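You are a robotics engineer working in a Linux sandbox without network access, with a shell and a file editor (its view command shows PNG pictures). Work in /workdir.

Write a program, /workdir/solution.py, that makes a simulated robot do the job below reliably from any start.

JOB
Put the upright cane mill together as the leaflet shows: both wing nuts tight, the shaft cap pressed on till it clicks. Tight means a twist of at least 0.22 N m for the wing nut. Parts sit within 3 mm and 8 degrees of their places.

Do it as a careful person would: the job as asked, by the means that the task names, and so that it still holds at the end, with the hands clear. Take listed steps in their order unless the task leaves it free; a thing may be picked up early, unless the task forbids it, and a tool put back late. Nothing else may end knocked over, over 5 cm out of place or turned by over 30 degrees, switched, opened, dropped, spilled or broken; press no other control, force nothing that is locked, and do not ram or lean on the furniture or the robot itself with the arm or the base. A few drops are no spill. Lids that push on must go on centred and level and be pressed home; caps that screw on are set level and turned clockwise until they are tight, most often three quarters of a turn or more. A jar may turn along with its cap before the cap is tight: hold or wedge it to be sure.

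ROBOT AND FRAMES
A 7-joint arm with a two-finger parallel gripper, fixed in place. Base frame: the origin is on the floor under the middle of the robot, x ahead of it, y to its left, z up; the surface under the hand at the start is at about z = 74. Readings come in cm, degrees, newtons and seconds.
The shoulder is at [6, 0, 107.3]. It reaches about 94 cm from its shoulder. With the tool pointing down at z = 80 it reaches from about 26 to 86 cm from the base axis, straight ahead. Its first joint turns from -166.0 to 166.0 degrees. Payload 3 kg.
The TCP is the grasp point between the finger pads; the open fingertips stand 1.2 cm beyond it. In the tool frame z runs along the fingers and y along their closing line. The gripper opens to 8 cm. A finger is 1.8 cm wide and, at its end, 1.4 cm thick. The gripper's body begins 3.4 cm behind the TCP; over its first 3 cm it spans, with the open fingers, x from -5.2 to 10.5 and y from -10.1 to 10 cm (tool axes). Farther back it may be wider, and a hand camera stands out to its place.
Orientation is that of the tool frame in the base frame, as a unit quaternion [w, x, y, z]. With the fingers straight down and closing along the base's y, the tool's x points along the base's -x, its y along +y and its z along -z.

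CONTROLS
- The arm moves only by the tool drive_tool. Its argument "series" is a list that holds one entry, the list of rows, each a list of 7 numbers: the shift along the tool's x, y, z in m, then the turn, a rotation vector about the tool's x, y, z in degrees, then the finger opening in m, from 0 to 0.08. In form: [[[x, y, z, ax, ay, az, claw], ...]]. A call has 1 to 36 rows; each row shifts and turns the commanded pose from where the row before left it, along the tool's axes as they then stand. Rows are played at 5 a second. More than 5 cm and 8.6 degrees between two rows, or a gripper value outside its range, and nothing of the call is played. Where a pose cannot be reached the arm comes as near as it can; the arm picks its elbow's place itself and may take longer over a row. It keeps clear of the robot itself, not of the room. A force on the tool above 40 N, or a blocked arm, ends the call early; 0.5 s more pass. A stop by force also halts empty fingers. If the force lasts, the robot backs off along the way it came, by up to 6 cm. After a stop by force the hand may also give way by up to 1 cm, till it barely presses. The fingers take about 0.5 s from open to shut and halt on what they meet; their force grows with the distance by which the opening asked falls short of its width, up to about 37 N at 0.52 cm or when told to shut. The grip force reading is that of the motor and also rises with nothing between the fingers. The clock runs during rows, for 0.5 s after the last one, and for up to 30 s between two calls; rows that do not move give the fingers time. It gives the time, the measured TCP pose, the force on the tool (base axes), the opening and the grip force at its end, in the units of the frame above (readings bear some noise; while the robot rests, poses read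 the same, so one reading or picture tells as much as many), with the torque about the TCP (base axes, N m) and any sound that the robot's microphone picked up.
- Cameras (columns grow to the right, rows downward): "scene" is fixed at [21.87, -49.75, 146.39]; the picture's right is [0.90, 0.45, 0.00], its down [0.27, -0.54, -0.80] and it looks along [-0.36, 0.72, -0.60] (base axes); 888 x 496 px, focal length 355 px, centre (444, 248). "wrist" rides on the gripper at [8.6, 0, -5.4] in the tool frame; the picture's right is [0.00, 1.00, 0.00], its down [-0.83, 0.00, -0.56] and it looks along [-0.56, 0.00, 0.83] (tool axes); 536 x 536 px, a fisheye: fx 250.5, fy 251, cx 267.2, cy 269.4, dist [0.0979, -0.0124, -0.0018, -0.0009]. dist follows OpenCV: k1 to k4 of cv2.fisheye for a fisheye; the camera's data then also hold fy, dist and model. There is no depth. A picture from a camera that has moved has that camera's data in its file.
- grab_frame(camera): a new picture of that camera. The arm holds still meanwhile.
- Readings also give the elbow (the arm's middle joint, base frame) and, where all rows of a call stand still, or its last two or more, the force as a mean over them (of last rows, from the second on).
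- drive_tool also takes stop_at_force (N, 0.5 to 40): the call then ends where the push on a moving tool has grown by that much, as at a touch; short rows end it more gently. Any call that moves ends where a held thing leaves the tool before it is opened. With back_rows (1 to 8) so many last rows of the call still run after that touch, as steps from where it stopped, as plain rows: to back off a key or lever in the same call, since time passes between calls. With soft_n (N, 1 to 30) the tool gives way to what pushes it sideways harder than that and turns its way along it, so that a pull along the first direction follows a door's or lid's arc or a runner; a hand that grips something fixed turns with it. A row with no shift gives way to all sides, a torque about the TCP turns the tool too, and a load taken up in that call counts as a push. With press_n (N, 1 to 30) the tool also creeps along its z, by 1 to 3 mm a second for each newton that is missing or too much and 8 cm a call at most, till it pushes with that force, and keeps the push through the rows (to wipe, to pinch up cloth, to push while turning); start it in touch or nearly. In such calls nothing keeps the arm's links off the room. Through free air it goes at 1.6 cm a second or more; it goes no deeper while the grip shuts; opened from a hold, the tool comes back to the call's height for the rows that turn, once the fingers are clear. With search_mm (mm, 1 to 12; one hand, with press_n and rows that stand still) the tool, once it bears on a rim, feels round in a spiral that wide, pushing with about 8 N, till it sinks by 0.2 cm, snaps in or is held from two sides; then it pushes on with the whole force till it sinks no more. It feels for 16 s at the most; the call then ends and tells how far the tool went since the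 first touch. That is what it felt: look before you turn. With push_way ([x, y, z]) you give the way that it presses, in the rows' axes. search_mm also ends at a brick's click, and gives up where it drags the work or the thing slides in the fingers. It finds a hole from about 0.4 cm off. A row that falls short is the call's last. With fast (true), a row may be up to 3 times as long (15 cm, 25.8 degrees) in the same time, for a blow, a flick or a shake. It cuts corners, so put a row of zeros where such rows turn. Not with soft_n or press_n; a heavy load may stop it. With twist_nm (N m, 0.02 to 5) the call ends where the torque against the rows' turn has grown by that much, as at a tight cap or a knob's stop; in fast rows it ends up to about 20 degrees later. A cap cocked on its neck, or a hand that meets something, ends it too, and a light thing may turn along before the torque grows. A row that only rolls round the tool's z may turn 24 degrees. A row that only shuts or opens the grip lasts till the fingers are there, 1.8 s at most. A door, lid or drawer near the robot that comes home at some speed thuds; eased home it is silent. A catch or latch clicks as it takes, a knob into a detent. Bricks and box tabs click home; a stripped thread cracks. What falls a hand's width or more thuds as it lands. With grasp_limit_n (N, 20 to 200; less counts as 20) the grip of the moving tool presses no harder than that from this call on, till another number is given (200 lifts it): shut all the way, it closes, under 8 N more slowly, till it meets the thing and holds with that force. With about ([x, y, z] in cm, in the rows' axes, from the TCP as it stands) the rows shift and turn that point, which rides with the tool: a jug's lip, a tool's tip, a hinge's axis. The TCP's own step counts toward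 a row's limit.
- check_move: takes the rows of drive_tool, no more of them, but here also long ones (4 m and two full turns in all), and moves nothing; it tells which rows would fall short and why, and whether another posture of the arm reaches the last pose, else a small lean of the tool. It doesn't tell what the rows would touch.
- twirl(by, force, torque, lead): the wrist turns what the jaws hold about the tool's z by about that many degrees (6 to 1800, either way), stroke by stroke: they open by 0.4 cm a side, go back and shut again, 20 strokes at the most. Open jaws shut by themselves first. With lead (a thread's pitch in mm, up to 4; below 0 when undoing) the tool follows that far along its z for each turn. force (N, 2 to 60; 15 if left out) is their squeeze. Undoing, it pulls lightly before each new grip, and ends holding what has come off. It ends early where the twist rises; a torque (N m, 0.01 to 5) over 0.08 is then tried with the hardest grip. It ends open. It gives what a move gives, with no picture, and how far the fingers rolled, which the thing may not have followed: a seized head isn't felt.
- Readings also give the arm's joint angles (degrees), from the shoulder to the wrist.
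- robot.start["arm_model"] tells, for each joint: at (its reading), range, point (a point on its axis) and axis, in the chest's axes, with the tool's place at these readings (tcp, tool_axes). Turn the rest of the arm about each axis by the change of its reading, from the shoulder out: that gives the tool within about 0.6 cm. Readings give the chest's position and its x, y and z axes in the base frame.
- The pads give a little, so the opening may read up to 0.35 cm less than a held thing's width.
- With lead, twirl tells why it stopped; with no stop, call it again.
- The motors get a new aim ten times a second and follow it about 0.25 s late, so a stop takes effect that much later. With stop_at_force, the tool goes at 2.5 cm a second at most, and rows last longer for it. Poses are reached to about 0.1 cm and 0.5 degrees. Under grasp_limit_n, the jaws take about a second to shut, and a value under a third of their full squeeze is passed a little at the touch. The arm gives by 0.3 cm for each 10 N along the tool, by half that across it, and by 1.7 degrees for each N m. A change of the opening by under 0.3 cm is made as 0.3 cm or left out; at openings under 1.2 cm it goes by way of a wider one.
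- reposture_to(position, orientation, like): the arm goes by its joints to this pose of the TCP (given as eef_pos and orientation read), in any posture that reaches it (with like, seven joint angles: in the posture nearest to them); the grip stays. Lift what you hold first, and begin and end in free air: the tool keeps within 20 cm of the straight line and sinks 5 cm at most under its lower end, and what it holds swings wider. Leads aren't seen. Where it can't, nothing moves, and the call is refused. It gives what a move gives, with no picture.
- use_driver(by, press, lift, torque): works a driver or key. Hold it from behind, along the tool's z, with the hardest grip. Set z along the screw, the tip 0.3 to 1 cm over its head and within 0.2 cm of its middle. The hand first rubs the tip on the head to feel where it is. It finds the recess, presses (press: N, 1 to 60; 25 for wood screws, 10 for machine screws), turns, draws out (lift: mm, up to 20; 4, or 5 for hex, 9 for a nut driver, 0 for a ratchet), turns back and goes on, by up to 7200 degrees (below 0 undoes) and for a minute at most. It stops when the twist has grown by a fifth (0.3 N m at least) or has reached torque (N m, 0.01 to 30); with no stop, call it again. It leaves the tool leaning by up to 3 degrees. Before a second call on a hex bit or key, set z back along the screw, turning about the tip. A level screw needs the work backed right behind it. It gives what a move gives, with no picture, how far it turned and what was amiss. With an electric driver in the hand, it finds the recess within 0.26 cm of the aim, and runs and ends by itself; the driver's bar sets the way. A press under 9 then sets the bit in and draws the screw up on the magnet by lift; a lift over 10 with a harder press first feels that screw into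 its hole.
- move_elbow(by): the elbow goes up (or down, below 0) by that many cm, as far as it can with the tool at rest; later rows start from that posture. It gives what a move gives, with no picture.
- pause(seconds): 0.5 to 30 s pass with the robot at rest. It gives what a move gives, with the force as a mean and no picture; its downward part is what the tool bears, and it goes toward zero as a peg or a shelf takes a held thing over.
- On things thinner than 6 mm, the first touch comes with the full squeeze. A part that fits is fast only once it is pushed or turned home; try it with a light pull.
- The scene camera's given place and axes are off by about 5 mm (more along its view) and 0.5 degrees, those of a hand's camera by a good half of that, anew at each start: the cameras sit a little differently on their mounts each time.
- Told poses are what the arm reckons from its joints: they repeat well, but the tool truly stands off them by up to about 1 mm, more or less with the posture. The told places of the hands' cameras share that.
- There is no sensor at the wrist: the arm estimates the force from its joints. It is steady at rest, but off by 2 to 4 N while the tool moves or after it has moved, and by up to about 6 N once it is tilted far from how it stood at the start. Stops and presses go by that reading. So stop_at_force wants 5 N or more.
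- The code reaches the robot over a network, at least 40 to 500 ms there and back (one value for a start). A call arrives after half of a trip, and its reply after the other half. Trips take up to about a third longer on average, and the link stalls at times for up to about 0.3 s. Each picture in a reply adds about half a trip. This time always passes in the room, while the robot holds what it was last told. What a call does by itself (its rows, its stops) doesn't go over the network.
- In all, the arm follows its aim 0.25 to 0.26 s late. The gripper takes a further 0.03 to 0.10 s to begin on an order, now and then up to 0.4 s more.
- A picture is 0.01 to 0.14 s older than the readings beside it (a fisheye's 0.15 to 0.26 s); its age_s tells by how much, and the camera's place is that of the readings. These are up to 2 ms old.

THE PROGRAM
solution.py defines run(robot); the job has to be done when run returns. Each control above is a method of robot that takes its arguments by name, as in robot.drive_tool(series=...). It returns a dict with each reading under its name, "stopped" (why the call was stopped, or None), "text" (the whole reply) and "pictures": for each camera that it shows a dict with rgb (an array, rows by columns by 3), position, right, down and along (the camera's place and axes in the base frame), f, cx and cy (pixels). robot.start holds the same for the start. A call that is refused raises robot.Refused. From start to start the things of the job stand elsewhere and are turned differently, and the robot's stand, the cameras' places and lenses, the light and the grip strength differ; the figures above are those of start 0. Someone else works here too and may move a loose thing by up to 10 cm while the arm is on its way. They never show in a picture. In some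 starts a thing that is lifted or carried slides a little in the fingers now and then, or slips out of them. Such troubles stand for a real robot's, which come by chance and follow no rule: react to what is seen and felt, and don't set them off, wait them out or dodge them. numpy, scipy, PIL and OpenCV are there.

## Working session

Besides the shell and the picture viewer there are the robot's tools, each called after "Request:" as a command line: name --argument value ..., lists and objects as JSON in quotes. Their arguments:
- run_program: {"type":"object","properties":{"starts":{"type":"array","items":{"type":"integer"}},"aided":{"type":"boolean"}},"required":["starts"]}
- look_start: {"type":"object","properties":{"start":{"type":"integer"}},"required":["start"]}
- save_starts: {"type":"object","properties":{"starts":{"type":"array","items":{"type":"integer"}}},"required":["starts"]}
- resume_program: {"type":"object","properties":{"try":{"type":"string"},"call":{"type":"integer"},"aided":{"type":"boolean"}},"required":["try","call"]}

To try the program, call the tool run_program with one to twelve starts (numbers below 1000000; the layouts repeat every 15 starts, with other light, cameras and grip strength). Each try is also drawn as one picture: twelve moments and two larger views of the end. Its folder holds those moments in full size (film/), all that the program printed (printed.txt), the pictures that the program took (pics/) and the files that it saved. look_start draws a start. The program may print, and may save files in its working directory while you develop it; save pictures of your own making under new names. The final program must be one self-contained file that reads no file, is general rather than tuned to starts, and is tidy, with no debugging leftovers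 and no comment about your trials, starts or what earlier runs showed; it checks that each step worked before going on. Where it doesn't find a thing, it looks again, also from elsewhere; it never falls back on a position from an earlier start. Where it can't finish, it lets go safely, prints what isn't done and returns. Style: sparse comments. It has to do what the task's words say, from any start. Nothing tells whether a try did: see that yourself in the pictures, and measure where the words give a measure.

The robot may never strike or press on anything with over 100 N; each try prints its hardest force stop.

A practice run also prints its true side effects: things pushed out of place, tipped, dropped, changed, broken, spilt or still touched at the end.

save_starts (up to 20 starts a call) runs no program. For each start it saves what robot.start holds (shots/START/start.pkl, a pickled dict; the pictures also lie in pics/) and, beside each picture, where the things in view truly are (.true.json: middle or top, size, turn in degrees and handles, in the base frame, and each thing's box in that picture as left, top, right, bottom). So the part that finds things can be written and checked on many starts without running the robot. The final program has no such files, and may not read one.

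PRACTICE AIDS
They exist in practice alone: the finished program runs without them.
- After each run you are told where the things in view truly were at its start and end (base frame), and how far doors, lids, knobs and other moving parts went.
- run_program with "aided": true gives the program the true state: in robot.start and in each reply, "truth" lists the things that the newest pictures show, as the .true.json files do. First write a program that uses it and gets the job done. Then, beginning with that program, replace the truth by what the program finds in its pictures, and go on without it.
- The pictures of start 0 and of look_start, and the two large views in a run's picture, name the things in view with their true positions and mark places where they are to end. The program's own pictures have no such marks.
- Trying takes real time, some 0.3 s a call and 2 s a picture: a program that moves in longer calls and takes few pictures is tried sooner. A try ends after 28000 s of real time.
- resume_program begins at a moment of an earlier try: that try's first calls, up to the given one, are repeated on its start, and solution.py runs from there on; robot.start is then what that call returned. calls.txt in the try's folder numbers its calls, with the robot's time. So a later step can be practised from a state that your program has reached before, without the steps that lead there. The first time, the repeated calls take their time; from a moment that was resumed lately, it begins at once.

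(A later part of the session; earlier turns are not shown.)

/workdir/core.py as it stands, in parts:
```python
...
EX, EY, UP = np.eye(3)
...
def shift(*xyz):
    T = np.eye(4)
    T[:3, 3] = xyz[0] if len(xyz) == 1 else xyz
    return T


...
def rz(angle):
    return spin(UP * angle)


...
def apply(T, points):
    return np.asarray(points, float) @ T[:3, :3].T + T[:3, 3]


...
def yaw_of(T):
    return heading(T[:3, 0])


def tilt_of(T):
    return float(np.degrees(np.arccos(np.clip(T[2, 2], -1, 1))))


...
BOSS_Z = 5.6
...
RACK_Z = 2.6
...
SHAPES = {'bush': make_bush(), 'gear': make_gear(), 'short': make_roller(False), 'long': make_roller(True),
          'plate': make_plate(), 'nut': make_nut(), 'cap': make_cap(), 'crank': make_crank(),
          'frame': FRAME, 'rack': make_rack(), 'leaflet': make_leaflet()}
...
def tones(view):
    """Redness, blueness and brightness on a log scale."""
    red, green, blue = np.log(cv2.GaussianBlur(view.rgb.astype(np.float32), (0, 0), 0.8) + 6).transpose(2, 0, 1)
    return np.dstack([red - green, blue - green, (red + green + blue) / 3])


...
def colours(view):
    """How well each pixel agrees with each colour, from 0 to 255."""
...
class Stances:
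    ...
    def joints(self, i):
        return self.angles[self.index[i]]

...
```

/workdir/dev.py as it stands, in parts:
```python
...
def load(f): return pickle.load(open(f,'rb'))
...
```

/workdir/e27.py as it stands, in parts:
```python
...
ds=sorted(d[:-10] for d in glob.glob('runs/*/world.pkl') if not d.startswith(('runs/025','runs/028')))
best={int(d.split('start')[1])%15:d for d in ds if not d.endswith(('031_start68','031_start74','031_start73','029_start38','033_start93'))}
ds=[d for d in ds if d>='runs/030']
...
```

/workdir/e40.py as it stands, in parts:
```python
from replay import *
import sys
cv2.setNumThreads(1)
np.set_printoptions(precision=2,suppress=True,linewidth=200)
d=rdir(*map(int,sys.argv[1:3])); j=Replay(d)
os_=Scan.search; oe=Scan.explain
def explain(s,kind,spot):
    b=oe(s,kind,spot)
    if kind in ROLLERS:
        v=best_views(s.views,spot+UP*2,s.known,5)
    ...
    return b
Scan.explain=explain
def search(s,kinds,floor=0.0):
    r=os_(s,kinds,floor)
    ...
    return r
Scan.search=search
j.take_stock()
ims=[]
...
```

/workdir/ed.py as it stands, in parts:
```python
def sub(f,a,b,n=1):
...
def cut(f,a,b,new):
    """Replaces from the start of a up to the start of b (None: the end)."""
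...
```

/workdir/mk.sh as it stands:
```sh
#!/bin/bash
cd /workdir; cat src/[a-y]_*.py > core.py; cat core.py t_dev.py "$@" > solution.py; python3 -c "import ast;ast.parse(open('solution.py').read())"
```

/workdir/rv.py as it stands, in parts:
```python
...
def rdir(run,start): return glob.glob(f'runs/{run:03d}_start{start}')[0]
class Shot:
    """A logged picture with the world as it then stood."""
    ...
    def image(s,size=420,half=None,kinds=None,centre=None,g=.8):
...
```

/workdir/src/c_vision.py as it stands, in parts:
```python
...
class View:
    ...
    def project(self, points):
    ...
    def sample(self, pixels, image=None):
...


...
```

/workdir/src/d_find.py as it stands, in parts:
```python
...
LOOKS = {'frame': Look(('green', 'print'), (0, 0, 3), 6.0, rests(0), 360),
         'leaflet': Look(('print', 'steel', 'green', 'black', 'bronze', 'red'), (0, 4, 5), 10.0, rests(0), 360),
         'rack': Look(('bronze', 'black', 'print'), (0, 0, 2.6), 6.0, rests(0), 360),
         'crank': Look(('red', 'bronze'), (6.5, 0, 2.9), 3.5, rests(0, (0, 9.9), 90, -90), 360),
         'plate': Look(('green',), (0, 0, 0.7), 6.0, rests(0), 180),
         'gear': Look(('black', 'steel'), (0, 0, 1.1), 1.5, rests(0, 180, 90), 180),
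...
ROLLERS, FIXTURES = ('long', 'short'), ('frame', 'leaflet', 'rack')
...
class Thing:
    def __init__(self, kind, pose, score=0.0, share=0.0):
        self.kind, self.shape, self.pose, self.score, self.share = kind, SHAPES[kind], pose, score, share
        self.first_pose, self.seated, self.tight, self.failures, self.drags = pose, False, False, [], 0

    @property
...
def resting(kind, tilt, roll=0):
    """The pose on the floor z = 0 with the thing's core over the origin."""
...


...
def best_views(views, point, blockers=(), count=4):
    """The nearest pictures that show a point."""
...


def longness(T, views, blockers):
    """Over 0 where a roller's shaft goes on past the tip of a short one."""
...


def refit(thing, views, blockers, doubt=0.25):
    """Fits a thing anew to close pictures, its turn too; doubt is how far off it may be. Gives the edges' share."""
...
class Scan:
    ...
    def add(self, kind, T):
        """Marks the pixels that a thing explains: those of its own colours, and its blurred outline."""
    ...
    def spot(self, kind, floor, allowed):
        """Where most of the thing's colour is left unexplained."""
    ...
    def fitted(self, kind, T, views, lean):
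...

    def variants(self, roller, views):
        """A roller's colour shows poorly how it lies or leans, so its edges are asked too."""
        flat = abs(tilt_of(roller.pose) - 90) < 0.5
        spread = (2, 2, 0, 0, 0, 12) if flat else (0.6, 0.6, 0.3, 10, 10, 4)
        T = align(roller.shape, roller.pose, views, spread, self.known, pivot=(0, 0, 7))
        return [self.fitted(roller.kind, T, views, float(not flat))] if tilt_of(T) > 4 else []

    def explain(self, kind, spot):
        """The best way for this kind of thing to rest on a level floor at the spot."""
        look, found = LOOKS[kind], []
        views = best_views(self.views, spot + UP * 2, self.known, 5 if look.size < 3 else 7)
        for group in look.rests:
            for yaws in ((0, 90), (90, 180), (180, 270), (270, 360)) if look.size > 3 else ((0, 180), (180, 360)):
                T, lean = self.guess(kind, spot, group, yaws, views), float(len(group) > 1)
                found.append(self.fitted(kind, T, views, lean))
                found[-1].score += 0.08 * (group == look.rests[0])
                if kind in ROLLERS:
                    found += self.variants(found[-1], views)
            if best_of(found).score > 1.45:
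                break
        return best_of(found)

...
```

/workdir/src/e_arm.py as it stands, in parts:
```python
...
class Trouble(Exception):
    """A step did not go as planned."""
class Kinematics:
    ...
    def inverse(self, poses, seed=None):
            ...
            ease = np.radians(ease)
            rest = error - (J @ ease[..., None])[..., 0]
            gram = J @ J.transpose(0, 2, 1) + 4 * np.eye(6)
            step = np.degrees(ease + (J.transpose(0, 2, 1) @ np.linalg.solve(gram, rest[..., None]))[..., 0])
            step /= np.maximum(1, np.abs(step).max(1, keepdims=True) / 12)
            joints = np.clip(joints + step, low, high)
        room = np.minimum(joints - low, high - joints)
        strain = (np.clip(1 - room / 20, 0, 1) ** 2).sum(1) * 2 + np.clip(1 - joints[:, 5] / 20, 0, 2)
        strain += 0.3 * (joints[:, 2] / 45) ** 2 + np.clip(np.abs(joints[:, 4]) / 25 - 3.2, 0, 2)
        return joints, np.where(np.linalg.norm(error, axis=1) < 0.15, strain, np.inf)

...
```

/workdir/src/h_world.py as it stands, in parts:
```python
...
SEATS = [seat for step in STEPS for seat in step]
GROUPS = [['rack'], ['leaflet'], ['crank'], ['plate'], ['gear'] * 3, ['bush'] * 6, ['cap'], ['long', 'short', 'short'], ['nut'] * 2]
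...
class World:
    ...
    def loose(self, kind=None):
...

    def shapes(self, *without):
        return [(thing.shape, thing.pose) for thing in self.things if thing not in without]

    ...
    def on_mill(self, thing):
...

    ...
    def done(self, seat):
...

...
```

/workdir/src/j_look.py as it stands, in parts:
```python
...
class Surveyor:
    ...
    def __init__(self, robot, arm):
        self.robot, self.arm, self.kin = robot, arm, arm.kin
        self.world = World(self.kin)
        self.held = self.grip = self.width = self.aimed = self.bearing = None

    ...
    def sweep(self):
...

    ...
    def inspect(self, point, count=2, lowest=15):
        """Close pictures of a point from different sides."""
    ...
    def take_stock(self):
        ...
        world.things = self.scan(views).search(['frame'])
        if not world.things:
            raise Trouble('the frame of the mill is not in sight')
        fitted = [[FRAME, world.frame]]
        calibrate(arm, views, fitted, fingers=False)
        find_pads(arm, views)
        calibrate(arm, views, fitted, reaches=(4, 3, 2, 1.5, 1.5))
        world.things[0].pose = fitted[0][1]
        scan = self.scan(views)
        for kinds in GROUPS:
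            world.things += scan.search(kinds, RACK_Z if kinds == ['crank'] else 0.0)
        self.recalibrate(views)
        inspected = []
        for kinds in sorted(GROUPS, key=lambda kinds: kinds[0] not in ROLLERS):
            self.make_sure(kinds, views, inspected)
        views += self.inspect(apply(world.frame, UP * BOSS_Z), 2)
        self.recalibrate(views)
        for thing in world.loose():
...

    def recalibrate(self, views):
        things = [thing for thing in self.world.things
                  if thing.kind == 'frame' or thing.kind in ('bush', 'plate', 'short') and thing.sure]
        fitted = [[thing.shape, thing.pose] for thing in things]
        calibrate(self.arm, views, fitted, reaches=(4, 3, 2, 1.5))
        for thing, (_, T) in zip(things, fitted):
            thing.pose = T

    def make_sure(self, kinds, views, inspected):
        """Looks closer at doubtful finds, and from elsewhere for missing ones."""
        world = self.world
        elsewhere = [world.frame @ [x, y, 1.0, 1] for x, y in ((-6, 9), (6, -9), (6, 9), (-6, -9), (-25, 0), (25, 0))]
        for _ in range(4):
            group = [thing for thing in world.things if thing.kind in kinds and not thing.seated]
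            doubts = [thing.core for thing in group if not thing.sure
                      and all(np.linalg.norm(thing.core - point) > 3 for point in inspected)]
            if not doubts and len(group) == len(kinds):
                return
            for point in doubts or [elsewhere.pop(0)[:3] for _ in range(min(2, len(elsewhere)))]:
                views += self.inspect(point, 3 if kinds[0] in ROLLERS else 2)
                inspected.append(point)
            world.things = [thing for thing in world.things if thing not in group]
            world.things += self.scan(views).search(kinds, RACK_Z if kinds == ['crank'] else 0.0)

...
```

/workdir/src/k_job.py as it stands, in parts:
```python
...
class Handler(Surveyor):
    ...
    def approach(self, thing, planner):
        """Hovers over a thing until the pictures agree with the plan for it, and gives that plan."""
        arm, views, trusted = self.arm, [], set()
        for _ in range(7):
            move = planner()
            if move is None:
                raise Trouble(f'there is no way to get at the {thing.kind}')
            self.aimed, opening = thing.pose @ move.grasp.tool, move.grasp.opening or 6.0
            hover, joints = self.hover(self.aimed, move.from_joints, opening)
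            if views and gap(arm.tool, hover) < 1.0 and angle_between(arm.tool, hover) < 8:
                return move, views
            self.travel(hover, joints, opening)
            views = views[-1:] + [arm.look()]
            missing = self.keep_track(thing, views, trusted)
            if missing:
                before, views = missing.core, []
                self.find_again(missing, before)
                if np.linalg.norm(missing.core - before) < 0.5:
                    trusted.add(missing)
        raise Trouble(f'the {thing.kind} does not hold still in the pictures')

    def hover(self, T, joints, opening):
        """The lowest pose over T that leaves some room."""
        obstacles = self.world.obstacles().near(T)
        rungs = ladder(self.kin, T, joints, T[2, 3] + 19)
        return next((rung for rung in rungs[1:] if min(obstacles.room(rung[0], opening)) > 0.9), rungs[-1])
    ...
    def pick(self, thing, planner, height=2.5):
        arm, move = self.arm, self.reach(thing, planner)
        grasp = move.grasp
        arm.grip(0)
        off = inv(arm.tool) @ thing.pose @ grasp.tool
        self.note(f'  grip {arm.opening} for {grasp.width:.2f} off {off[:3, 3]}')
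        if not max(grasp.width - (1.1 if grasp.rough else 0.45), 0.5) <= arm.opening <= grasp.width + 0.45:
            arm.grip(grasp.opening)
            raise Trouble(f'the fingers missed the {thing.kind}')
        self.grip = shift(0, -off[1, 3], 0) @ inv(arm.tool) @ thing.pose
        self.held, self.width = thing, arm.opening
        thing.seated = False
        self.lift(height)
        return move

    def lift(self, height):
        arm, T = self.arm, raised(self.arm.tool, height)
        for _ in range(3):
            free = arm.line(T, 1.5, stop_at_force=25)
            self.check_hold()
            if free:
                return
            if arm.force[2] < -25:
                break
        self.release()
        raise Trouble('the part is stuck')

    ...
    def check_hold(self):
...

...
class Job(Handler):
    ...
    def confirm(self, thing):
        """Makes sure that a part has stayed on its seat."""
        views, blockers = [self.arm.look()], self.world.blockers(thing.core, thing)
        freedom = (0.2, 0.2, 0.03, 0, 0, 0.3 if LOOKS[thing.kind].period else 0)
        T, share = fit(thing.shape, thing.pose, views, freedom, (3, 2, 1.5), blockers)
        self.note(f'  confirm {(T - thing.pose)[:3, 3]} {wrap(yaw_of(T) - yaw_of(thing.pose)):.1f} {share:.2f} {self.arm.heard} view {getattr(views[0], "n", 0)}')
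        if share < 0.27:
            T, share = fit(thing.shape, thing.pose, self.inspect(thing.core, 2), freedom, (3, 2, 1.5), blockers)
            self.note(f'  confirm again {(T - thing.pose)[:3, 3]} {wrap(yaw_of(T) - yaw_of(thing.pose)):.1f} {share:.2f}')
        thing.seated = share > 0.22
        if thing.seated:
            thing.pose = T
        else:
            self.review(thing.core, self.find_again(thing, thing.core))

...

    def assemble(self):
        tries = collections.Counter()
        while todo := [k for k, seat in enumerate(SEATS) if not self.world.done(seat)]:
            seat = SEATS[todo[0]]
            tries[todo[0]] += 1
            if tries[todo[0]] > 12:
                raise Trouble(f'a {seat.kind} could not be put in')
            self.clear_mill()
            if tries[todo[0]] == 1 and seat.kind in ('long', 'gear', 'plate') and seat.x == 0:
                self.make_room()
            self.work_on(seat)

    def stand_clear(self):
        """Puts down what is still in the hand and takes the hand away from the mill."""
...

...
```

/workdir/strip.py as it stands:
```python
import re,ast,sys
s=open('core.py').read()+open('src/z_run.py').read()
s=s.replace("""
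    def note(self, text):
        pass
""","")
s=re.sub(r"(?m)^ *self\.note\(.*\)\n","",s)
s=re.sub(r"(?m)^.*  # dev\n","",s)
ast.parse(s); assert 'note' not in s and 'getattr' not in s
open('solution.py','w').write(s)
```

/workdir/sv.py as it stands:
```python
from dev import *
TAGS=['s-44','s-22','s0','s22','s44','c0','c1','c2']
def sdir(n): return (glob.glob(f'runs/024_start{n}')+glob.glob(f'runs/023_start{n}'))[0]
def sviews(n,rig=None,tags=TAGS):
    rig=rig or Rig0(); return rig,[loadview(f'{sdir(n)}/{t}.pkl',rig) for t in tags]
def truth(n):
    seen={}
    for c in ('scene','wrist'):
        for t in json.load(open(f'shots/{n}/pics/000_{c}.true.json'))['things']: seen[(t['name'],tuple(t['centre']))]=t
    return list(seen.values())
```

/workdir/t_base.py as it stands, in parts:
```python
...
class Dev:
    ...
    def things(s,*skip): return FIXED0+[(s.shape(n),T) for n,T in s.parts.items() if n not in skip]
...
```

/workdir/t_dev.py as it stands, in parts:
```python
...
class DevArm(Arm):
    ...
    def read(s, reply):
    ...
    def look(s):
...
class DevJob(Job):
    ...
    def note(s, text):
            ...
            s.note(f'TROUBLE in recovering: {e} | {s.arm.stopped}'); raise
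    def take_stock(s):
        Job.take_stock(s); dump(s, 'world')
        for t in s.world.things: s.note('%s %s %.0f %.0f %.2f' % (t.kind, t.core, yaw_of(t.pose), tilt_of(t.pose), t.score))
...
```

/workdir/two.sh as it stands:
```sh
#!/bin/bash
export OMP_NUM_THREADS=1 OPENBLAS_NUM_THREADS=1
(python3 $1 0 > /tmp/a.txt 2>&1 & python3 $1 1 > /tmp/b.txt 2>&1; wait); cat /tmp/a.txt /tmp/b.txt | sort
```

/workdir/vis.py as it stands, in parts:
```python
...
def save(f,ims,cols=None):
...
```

```bash
cd /workdir && python3 - <<'E'
from ed import *
sub('e_arm.py','''        strain += 0.3 * (joints[:, 2] / 45) ** 2 + np.clip''','''        strain += (np.maximum(np.abs(joints[:, 2]) - 35, 0) / 12) ** 2
        strain += 0.3 * (joints[:, 2] / 45) ** 2 + np.clip''')
sub('d_find.py','''        return [self.fitted(roller.kind, T, views, float(not flat))] if tilt_of(T) > 4 else []
''','''        if tilt_of(T) < 4:
            core = apply(T, LOOKS[roller.kind].core)
            floor = apply(roller.pose, roller.shape.corners)[:, 2].min()
            return self.fitted(roller.kind, shift(*core[:2], floor) @ rz(yaw_of(T)) @ resting(roller.kind, 0), views, 0)
        return self.fitted(roller.kind, T, views, float(not flat))
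''')
sub('d_find.py','def variants(','def variant(')
sub('d_find.py','found += self.variants(found[-1], views)','found.append(self.variant(found[-1], views))')
sub('d_find.py','''        self.kind, self.shape, self.pose, self.score, self.share = kind, SHAPES[kind], pose, score, share
        self.first_pose, self.seated, self.tight, self.failures, self.drags = pose, False, False, [], 0
''','''        self.kind, self.pose, self.score, self.share = kind, pose, score, share
        self.first_pose, self.seated, self.tight, self.failures, self.drags = pose, False, False, [], 0

    @property
    def shape(self):
        return SHAPES[self.kind]
''')
cut('j_look.py','''        scan = self.scan(views)
        for kinds in GROUPS:''','''    def recalibrate(''','''        self.list_parts(views)
        self.recalibrate(views)
        self.check_parts(views)
        views += self.inspect(apply(world.frame, UP * BOSS_Z), 2)
        self.recalibrate(views)
        self.refit_parts(views)

    def take_stock_anew(self):
        views = self.sweep()
        self.list_parts(views)
        self.check_parts(views)
        self.refit_parts(views)

    def list_parts(self, views):
        world = self.world
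        world.things = [thing for thing in world.things if thing.seated or thing.kind == 'frame']
        scan = self.scan(views)
        for kinds in world.unseated_groups():
            world.things += scan.search(kinds, RACK_Z if kinds == ['crank'] else 0.0)

    def check_parts(self, views):
        inspected = []
        for kinds in sorted(self.world.unseated_groups(), key=lambda kinds: kinds[0] not in ROLLERS):
            self.make_sure(kinds, views, inspected)

    def refit_parts(self, views):
        world, lengths = self.world, {}
        for thing in world.loose():
            blockers = world.blockers(thing.core, thing)
            for doubt in (0.2,) if thing.sure or thing.kind not in ROLLERS else (0.8, 0.4):
                refit(thing, best_views(views, thing.core, blockers, 4 if thing.sure else 7), blockers, doubt)
            if thing.kind in ROLLERS:
                lengths[thing] = longness(thing.pose, best_views(views, thing.core, blockers, 7), blockers)
        for roller, kind in zip(sorted(lengths, key=lengths.get, reverse=True), sorted(roller.kind for roller in lengths)):
            roller.kind = kind

''')
sub('h_world.py','''    def shapes(self''','''    def unseated_groups(self):
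        seated = collections.Counter(thing.kind for thing in self.things if thing.seated)
        return list(filter(None, (list((collections.Counter(kinds) - seated).elements()) for kinds in GROUPS)))

    def shapes(self''')
sub('k_job.py','''        self.held, self.width = thing, arm.opening
''','''        self.held, self.width, self.taken_from = thing, arm.opening, thing.pose
''')
sub('j_look.py','self.width = self.aimed','self.width = self.taken_from = self.aimed')
sub('k_job.py','''            self.check_hold()
            move = self.world.put_away''','''            thing.pose = self.taken_from
            move = self.world.put_away''')
sub('k_job.py','''        views, blockers = [self.arm.look()], self.world.blockers(thing.core, thing)
        freedom''','''        views, blockers = [self.arm.look()], self.world.blockers(thing.core, thing)
        freedom''')
sub('k_job.py','''                    trusted.add(missing)
''','''                    trusted.add(missing)
            elif thing.kind in ROLLERS and thing.level:
                length = longness(thing.pose, views[-1:], self.world.blockers(thing.core, thing))
                if abs(length) > 0.25 and (length > 0) != (thing.kind == 'long') and not thing.failures:
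                    self.take_stock_anew()
                    raise Trouble('the roller is of the other length')
''')
cut('k_job.py','''    def assemble(self):''','''            seat = SEATS[todo[0]]''','''    def assemble(self):
        for _ in range(2):
            with contextlib.suppress(Trouble):
                return self.fill_seats()
            self.note('TROUBLE starting over')
            self.stand_clear()
            self.take_stock_anew()
        self.fill_seats()

    def fill_seats(self):
        tries = collections.Counter()
        while todo := [k for k, seat in enumerate(SEATS) if not self.world.done(seat)]:
''')
s=open('t_dev.py').read()
s=s.replace('''    def take_stock(s):
        Job.take''','''    def fill_seats(s):
        try: return Job.fill_seats(s)
        except Trouble as e:
            s.note(f'GAVE UP: {e}'); raise
    def take_stock_anew(s):
        Job.take_stock_anew(s)
        for t in s.world.things:
            if not t.seated: s.note('anew %s %s %.0f %.0f %.2f' % (t.kind, t.core, yaw_of(t.pose), tilt_of(t.pose), t.score))
    def take_stock(s):
        Job.take''')
open('t_dev.py','w').write(s)
E
grep -n "\.shape = \|variants" src/*.py e2[7-9].py e3*.py sv.py; ./mk.sh; python3 e40.py 36 112 | grep "=>\|47\.\|66\."; sed -n '/def approach/,/def hover/p' src/k_job.py
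```

```text
  long [66.4  50.57 77.87] 46 1.13 sh 0.26 longness 0.11 [6, 4, 5, 7, 3]
  short [66.36 50.88 76.43] 90 1.56 sh 0.53 longness -0.42 [6, 4, 5, 7, 3]
  long [47.27 18.57 79.09] 1 1.30 sh 0.55 longness -0.17 [5, 4, 3, 7, 6]
  short [47.28 18.56 78.9 ] 0 1.46 sh 0.57 longness -0.34 [5, 4, 3, 7, 6]
  long [66.5  58.35 78.9 ] 0 1.51 sh 0.55 longness 0.25 [6, 4, 5, 7, 3]
  short [66.43 58.27 79.11] 3 1.34 sh 0.57 longness -0.13 [6, 4, 5, 7, 3]
=> [('short', array([66.36, 50.88, 76.43]), np.float64(1.56)), ('long', array([66.5 , 58.35, 78.9 ]), np.float64(1.51)), ('short', array([47.28, 18.56, 78.9 ]), np.float64(1.46))] 7
  long [66.49 50.97 76.4 ] 90 1.12 sh 0.38 longness -0.15 [10, 8, 9, 6, 4]
  short [66.45 50.96 76.43] 90 1.51 sh 0.50 longness -0.26 [10, 8, 9, 6, 4]
  long [66.55 58.42 79.06] 0 1.34 sh 0.51 longness 0.20 [10, 8, 9, 6, 4]
  short [66.54 58.57 78.9 ] 0 1.23 sh 0.44 longness 0.09 [10, 8, 9, 6, 4]
  long [47.28 18.58 79.05] 1 1.28 sh 0.53 longness -0.18 [5, 4, 3, 7, 10]
  short [47.29 18.59 78.9 ] 0 1.51 sh 0.60 longness -0.38 [5, 4, 3, 7, 10]
=> [('short', array([66.45, 50.96, 76.43]), np.float64(1.51)), ('short', array([47.29, 18.59, 78.9 ]), np.float64(1.51)), ('long', array([66.55, 58.42, 79.06]), np.float64(1.34))] 10
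  long [66.49 50.97 76.4 ] 90 1.12 sh 0.38 longness -0.15 [10, 8, 9, 6, 4]
  short [66.45 50.96 76.43] 90 1.51 sh 0.50 longness -0.26 [10, 8, 9, 6, 4]
  long [47.32 18.6  79.05] 1 1.25 sh 0.50 longness -0.23 [11, 13, 12, 5, 4]
  short [47.3  18.63 78.9 ] 0 1.47 sh 0.57 longness -0.37 [11, 13, 12, 5, 4]
  long [66.55 58.42 79.06] 0 1.34 sh 0.51 longness 0.20 [10, 8, 9, 6, 4]
  short [66.54 58.57 78.9 ] 0 1.23 sh 0.44 longness 0.09 [10, 8, 9, 6, 4]
=> [('short', array([66.45, 50.96, 76.43]), np.float64(1.51)), ('short', array([47.3 , 18.63, 78.9 ]), np.float64(1.47)), ('long', array([66.55, 58.42, 79.06]), np.float64(1.34))] 13
    def approach(self, thing, planner):
        """Hovers over a thing until the pictures agree with the plan for it, and gives that plan."""
        arm, views, trusted = self.arm, [], set()
        for _ in range(7):
            move = planner()
            if move is None:
                raise Trouble(f'there is no way to get at the {thing.kind}')
            self.aimed, opening = thing.pose @ move.grasp.tool, move.grasp.opening or 6.0
            hover, joints = self.hover(self.aimed, move.from_joints, opening)
            if views and gap(arm.tool, hover) < 1.0 and angle_between(arm.tool, hover) < 8:
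                return move, views
            self.travel(hover, joints, opening)
            views = views[-1:] + [arm.look()]
            missing = self.keep_track(thing, views, trusted)
            if missing:
                before, views = missing.core, []
                self.find_again(missing, before)
                if np.linalg.norm(missing.core - before) < 0.5:
                    trusted.add(missing)
            elif thing.kind in ROLLERS and thing.level:
                length = longness(thing.pose, views[-1:], self.world.blockers(thing.core, thing))
                if abs(length) > 0.25 and (length > 0) != (thing.kind == 'long') and not thing.failures:
                    self.take_stock_anew()
                    raise Trouble('the roller is of the other length')
        raise Trouble(f'the {thing.kind} does not hold still in the pictures')

    def hover(self, T, joints, opening):
```

```bash
cd /workdir && python3 - <<'E'
from ed import *
cut('k_job.py','''            elif thing.kind in ROLLERS and thing.level:''','''        raise Trouble(f'the {thing.kind} does not hold still''','')
sub('d_find.py','''            core = apply(T, LOOKS[roller.kind].core)
            floor = apply(roller.pose, roller.shape.corners)[:, 2].min()
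            return self.fitted(roller.kind, shift(*core[:2], floor) @ rz(yaw_of(T)) @ resting(roller.kind, 0), views, 0)
''','''            upright = shift(*apply(T, LOOKS[roller.kind].core)[:2], floor) @ rz(yaw_of(T)) @ resting(roller.kind, 0)
            return self.fitted(roller.kind, upright, views, 0)
''')
sub('d_find.py','def variant(self, roller, views)','def variant(self, roller, floor, views)')
sub('d_find.py','self.variant(found[-1], views)','self.variant(found[-1], spot[2], views)')
sub('h_world.py','''    def unseated_groups(self):
        seated = collections.Counter(thing.kind for thing in self.things if thing.seated)
        return list(filter(None, (list((collections.Counter(kinds) - seated).elements()) for kinds in GROUPS)))
''','''    def mill(self):
        """The frame and all that is on it."""
        return self.things[:1] + [thing for thing in self.things[1:] if thing.seated or self.on_mill(thing)]

    def groups_off_mill(self):
        taken = collections.Counter(thing.kind for thing in self.mill())
        return list(filter(None, (list((collections.Counter(kinds) - taken).elements()) for kinds in GROUPS)))
''')
sub('j_look.py','''        world.things = [thing for thing in world.things if thing.seated or thing.kind == 'frame']
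''','''        world.things = world.mill()
''')
sub('j_look.py','in world.unseated_groups()','in world.groups_off_mill()')
sub('j_look.py','self.world.unseated_groups()','self.world.groups_off_mill()')
sub('j_look.py','''if thing.kind in kinds and not thing.seated]
            doubts''','''if thing.kind in kinds and thing not in world.mill()]
            doubts''')
E
sed -n '/def approach/,/def hover/p' src/k_job.py | tail -8; ./mk.sh; time ./two.sh e27.py | sed 's/  */ /g' | cut -c1-120
```

```text
            if missing:
                before, views = missing.core, []
                self.find_again(missing, before)
                if np.linalg.norm(missing.core - before) < 0.5:
                    trusted.add(missing)
        raise Trouble(f'the {thing.kind} does not hold still in the pictures')

    def hover(self, T, joints, opening):
Still running in the background as job /tmp/bash_jobs.1000/cf09af372a3b (pid 5501).
```

```bash
tail -n +9 /tmp/bash_jobs.1000/cf09af372a3b/stdout | awk 'NF>1' | paste - - | cut -c1-200
```

```text
030:47 fram 0.2/0.87 cap 0.2/1.01 shor 0.2/1.33 long 0.3/1.19	030:52 shor 0.2/1.56 long 44.1/1.50!! shor 8.1/1.56!!
030:53 fram 0.1/0.98	030:55 shor 0.3/1.32
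030:58 long 0.2/1.35	030:59 fram 0.1/1.02 long 0.1/1.46
031:60 fram 0.1/1.00	031:62 long 0.1/1.39
031:64 fram 0.1/1.00 cap 0.2/1.02	031:67 shor 0.2/1.46 long 44.1/1.53!! shor 8.0/1.46!!
031:70 shor 0.1/1.48	031:73 long 0.2/1.43
031:74 long 0.1/1.38	032:80 fram 0.1/0.97
032:81 fram 0.1/1.02	032:82 shor 0.2/1.55 long 44.2/1.60!! shor 8.0/1.55!!
032:84 fram 0.1/1.03 gear 0.2/1.04 cap 0.1/0.90 shor 0.1/1.26 shor 0.2/1.16	032:85 shor 0.1/1.51
033:88 fram 0.1/1.03 long 0.1/1.40	033:89 long 0.1/1.55
033:90 fram 0.1/0.99	033:91 long 0.2/1.47
033:92 fram 0.1/1.02 long 0.1/1.40	033:93 long 0.2/1.56
034:100 shor 0.2/1.52	034:108 long 0.1/1.49
034:96 fram 0.1/1.02 cap 0.2/0.94	034:97 shor 0.3/1.41 long 44.0/1.43!! shor 8.1/1.41!!
036:103 long 0.1/1.43	036:104 long 0.1/1.58
036:105 shor 34.5/1.20!! long 0.1/1.24 shor 0.0/1.20 nut 48.4/1.11!!	036:106 long 0.3/1.48
036:107 fram 0.1/0.93 long 0.2/1.30	036:109 fram 0.0/1.04
036:112 shor 0.1/1.56 long 44.1/1.51!! shor 8.0/1.56!!	
```

```bash
cd /workdir && sed -i "s/'033_start93'))/'033_start93','036_start112','034_start96'))/" e27.py; rm -f v/a.png; python3 e40.py 36 105 2>&1 | head -24 | sed 's/np.float64//g; s/array//g' | cut -c1-170; grep -m1 -n "frame \[" runs/036_start105/log.txt; grep " \(short\|long\|nut\) \[" runs/036_start105/log.txt; python3 -c "
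from rv import *
d=rdir(36,105)
save('v/a.png',[Shot(d,n).image(size=426,kinds=()) for n in (5,6,7)],3)"
```

```text
  short [ 8.05 56.79 78.9 ] 0 1.20 sh 0.50 longness -0.44 [6, 7, 5, 3, 4]
  long [ 8.06 56.79 79.07] 3 0.96 sh 0.37 longness -0.10 [6, 7, 5, 3, 4]
  short [ 6.56 85.18 78.9 ] 0 1.02 sh 0.49 longness 0.07 [6, 7, 5, 4, 3]
  long [ 6.58 85.16 78.9 ] 0 1.24 sh 0.53 longness 0.22 [6, 7, 5, 4, 3]
  short [42.57 22.21 78.86] 27 0.70 sh 0.10 longness -0.15 [3, 2, 1, 5, 4]
  long [43.71 23.14 78.9 ] 0 0.81 sh 0.10 longness 0.07 [3, 2, 1, 5, 4]
  short [63.54 14.74 77.76] 55 0.70 sh 0.05 longness -0.11 [2, 1, 3, 4, 5]
  long [62.5  16.34 78.9 ] 0 0.84 sh 0.07 longness 0.07 [2, 1, 3, 4, 5]
  short [55.45 19.61 76.43] 90 0.71 sh 0.13 longness -0.27 [2, 3, 1, 4, 5]
  long [54.43 22.44 78.51] 29 0.70 sh 0.14 longness 0.08 [2, 3, 1, 4, 5]
  short [27.64 31.07 78.9 ] 0 0.55 sh 0.06 longness 0.04 [5, 3, 4, 7, 1]
  long [30.14 30.45 78.8 ] 21 0.63 sh 0.07 longness 0.09 [5, 3, 4, 7, 1]
  short [67.62 17.13 76.43] 90 0.50 sh 0.11 longness -0.09 [2, 3, 4, 1, 5]
  long [66.07 18.52 78.98] 3 -0.01 sh 0.09 longness -0.00 [2, 3, 4, 1, 5]
=> [('long', ([ 6.58, 85.16, 78.9 ]), (1.24)), ('short', ([ 8.05, 56.79, 78.9 ]), (1.2)), ('short', ([63.54, 14.74, 77.76]), (0.7))] 7
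  short [ 8.   56.76 78.9 ] 0 1.19 sh 0.47 longness -0.10 [11, 12, 13, 10, 9]
  long [ 7.92 56.69 78.9 ] 0 0.98 sh 0.31 longness -0.05 [11, 12, 13, 10, 9]
  short [ 6.59 85.05 78.9 ] 0 0.83 sh 0.43 longness 0.15 [13, 9, 8, 10, 11]
  long [ 6.58 85.03 78.9 ] 0 1.15 sh 0.45 longness 0.35 [13, 9, 8, 10, 11]
  short [ 5.38 79.43 78.99] 37 0.68 sh 0.11 longness -0.15 [13, 8, 9, 10, 11]
  long [ 5.04 78.7  78.12] 42 0.64 sh 0.09 longness 0.04 [13, 8, 9, 10, 11]
  short [ 0.45 67.36 76.43] 90 -0.19 sh 0.07 longness 0.00 [8, 9, 13, 11, 12]
  long [ 0.   71.81 78.7 ] 64 0.42 sh 0.11 longness 0.03 [8, 9, 13, 11, 12]
  short [ 3.5  66.89 78.83] 60 0.46 sh 0.16 longness -0.05 [8, 13, 9, 11, 10]
58: 421 frame [41.05 53.73 77.  ] -45 0 1.10
 421 short [31.17 82.45 79.11] -54 0 1.12
 421 long [ 6.54 85.03 78.9 ] -109 0 1.06
 421 short [ 8.01 56.77 78.9 ] -129 0 1.00
 421 nut [58.97 17.97 74.7 ] -137 117 1.19
 421 nut [46.6  64.82 74.7 ] -139 117 1.13
 801   aim long [-0.01 -0.05] dz 0.00 share 0.72
 836   aim short [ 0.11 -0.05] dz 0.00 share 0.53
 869   aim short [-0.    0.07] dz 0.00 share 0.56
1058   nut [-0.06  0.01] -0.7 0.51 j7 -44.4 view 121
```

View /workdir/v/a.png

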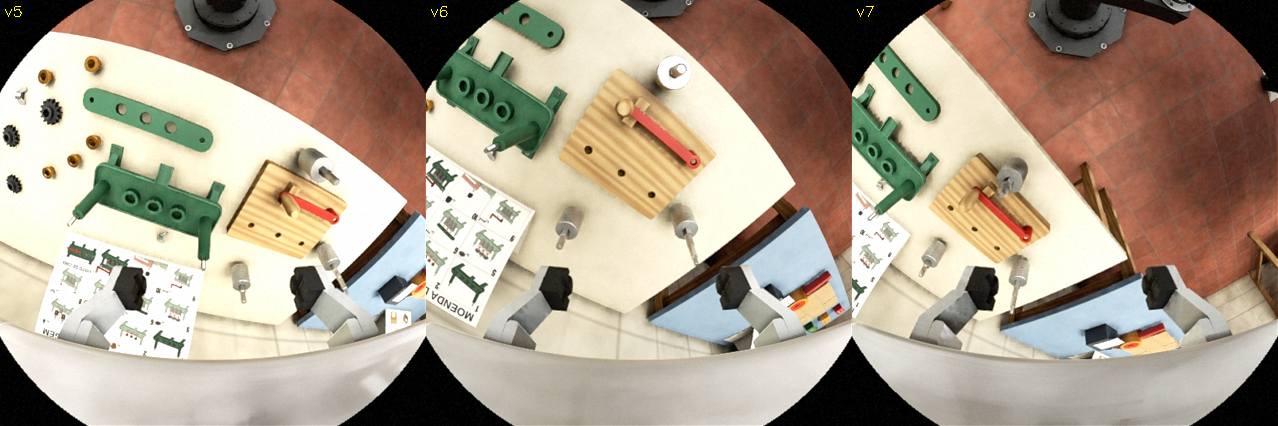

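```bash
cd /workdir && rm -f v/a.png; python3 -c "
from rv import *
np.set_printoptions(precision=2,suppress=True,linewidth=200)
d=rdir(36,105); ims=[]
for n in (5,6,7):
    s=Shot(d,n); c=colours(s.view); ims.append(cv2.resize(np.dstack([c['steel'],c['black'],c['table']//2]),(426,426)))
    T=tones(s.view)-[*s.tone,0]
    for p in ([31.1,82.5,79],[6.5,85,79],[8,56.7,79],[25,85,74],[20,40,74],[60,30,74]):
        px=s.view.project(np.array([p],float)); print(n,p,s.view.sample(px,T.astype(np.float32)),s.view.sample(px,s.view.rgb),end=';')
    print()
print(s.tone,[ (x[5:-10],load(x)['tone']) for x in sorted(glob.glob('runs/03[46]*/world.pkl'))])
save('v/a.png',ims,3)"
```

```text
5 [31.1, 82.5, 79] [[ 0.05 -0.04  5.1 ]] [[173 163 137]];5 [6.5, 85, 79] [[ 0.12 -0.09  4.96]] [[158 139 111]];5 [8, 56.7, 79] [[0.01 0.07 5.47]] [[248 243 231]];5 [25, 85, 74] [[-0.01  0.06  5.54]] [[254 254 237]];5 [20, 40, 74] [[-0.01  0.04  5.53]] [[254 255 233]];5 [60, 30, 74] [[-0.01  0.08  5.55]] [[253 254 243]];
6 [31.1, 82.5, 79] [[0.03 0.04 5.17]] [[189 183 170]];6 [6.5, 85, 79] [[0.05 0.04 5.19]] [[193 184 170]];6 [8, 56.7, 79] [[ 0.22 -0.16  4.51]] [[124  98  74]];6 [25, 85, 74] [[ 0.05 -0.05  5.37]] [[231 218 182]];6 [20, 40, 74] [[ 0.04 -0.01  5.41]] [[234 222 194]];6 [60, 30, 74] [[0.09 0.2  1.87]] [[0 0 0]];
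7 [31.1, 82.5, 79] [[ 0.05 -0.04  5.06]] [[167 157 133]];7 [6.5, 85, 79] [[ 0.08 -0.01  5.09]] [[170 155 135]];7 [8, 56.7, 79] [[0.02 0.02 4.95]] [[142 138 124]];7 [25, 85, 74] [[ 0.02 -0.    5.5 ]] [[254 249 219]];7 [20, 40, 74] [[ 0.05 -0.03  5.44]] [[244 230 198]];7 [60, 30, 74] [[0.03 0.19 1.96]] [[0 0 0]];
[ 0.01 -0.12] [('034_start100', array([ 0.09, -0.16], dtype=float32)), ('034_start101', array([ 0.07, -0.12], dtype=float32)), ('034_start102', array([ 0.07, -0.22], dtype=float32)), ('034_start108', array([ 0.07, -0.17], dtype=float32)), ('034_start96', array([ 0.19, -0.24], dtype=float32)), ('034_start97', array([ 0.06, -0.22], dtype=float32)), ('034_start98', array([ 0.08, -0.26], dtype=float32)), ('034_start99', array([ 0.05, -0.12], dtype=float32)), ('036_start103', array([ 0.06, -0.18], dtype=float32)), ('036_start104', array([-0.08, -0.08], dtype=float32)), ('036_start105', array([ 0.01, -0.12], dtype=float32)), ('036_start106', array([ 0.04, -0.14], dtype=float32)), ('036_start107', array([ 0.07, -0.22], dtype=float32)), ('036_start109', array([ 0.01, -0.07], dtype=float32)), ('036_start111', array([ 0.03, -0.12], dtype=float32)), ('036_start112', array([ 0.11, -0.27], dtype=float32))]
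```

View /workdir/v/a.png

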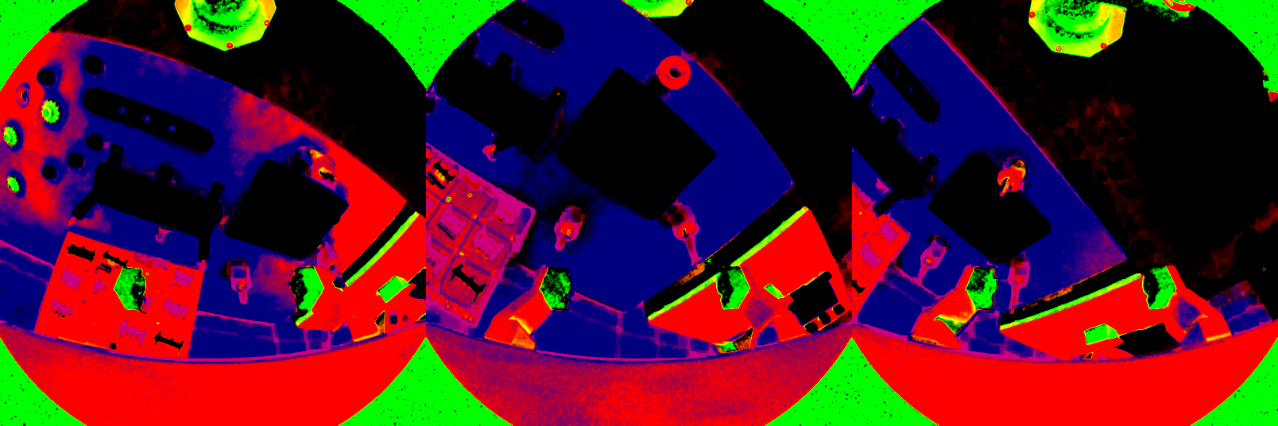

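```bash
cd /workdir && ls && wc -l src/*.py && cat mk.sh build.sh && grep -n "table_tone" src/*.py
```

```text
both.sh
build.sh
cmp.py
core.py
dev.py
e1.py
e10.py
e11.py
e12.py
e13.py
e14.py
e15.py
e16.py
e17.py
e18.py
e18b.py
e19.py
e2.py
e20.py
e21.py
e22.py
e23.py
e24.py
e25.py
e26.py
e27.py
e28.py
e29.py
e3.py
e30.py
e31.py
e32.py
e33.py
e34.py
e35.py
e36.py
e37.py
e38.py
e39.py
e4.py
e40.py
e41.py
e5.py
e6.py
e7.py
e8.py
e9.py
ed.py
lg.sh
lib0.py
mk.sh
mount0.pkl
pics
replay.py
res.py
runs
rv.py
shots
solution.py
src
start0
strip.py
sv.py
t1.py
t10.py
t2.py
t3.py
t4.py
t5.py
t6.py
t7.py
t8.py
t9.py
t_base.py
t_dev.py
t_drop.py
t_nut.py
t_skill.py
tab.py
two.sh
unused.py
v
vis.py
   253 src/a_geom.py
   185 src/b_shapes.py
   245 src/c_vision.py
   381 src/d_find.py
   187 src/e_arm.py
   162 src/f_plan.py
   142 src/g_grasps.py
   273 src/h_world.py
   268 src/j_look.py
   510 src/k_job.py
    13 src/z_run.py
  2619 total
#!/bin/bash
cd /workdir; cat src/[a-y]_*.py > core.py; cat core.py t_dev.py "$@" > solution.py; python3 -c "import ast;ast.parse(open('solution.py').read())"
#!/bin/bash
cd /workdir; cat src/[a-y]_*.py > core.py; python3 strip.py
src/d_find.py:76:def table_tone(views):
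src/j_look.py:104:        arm.tone = table_tone(views)
```

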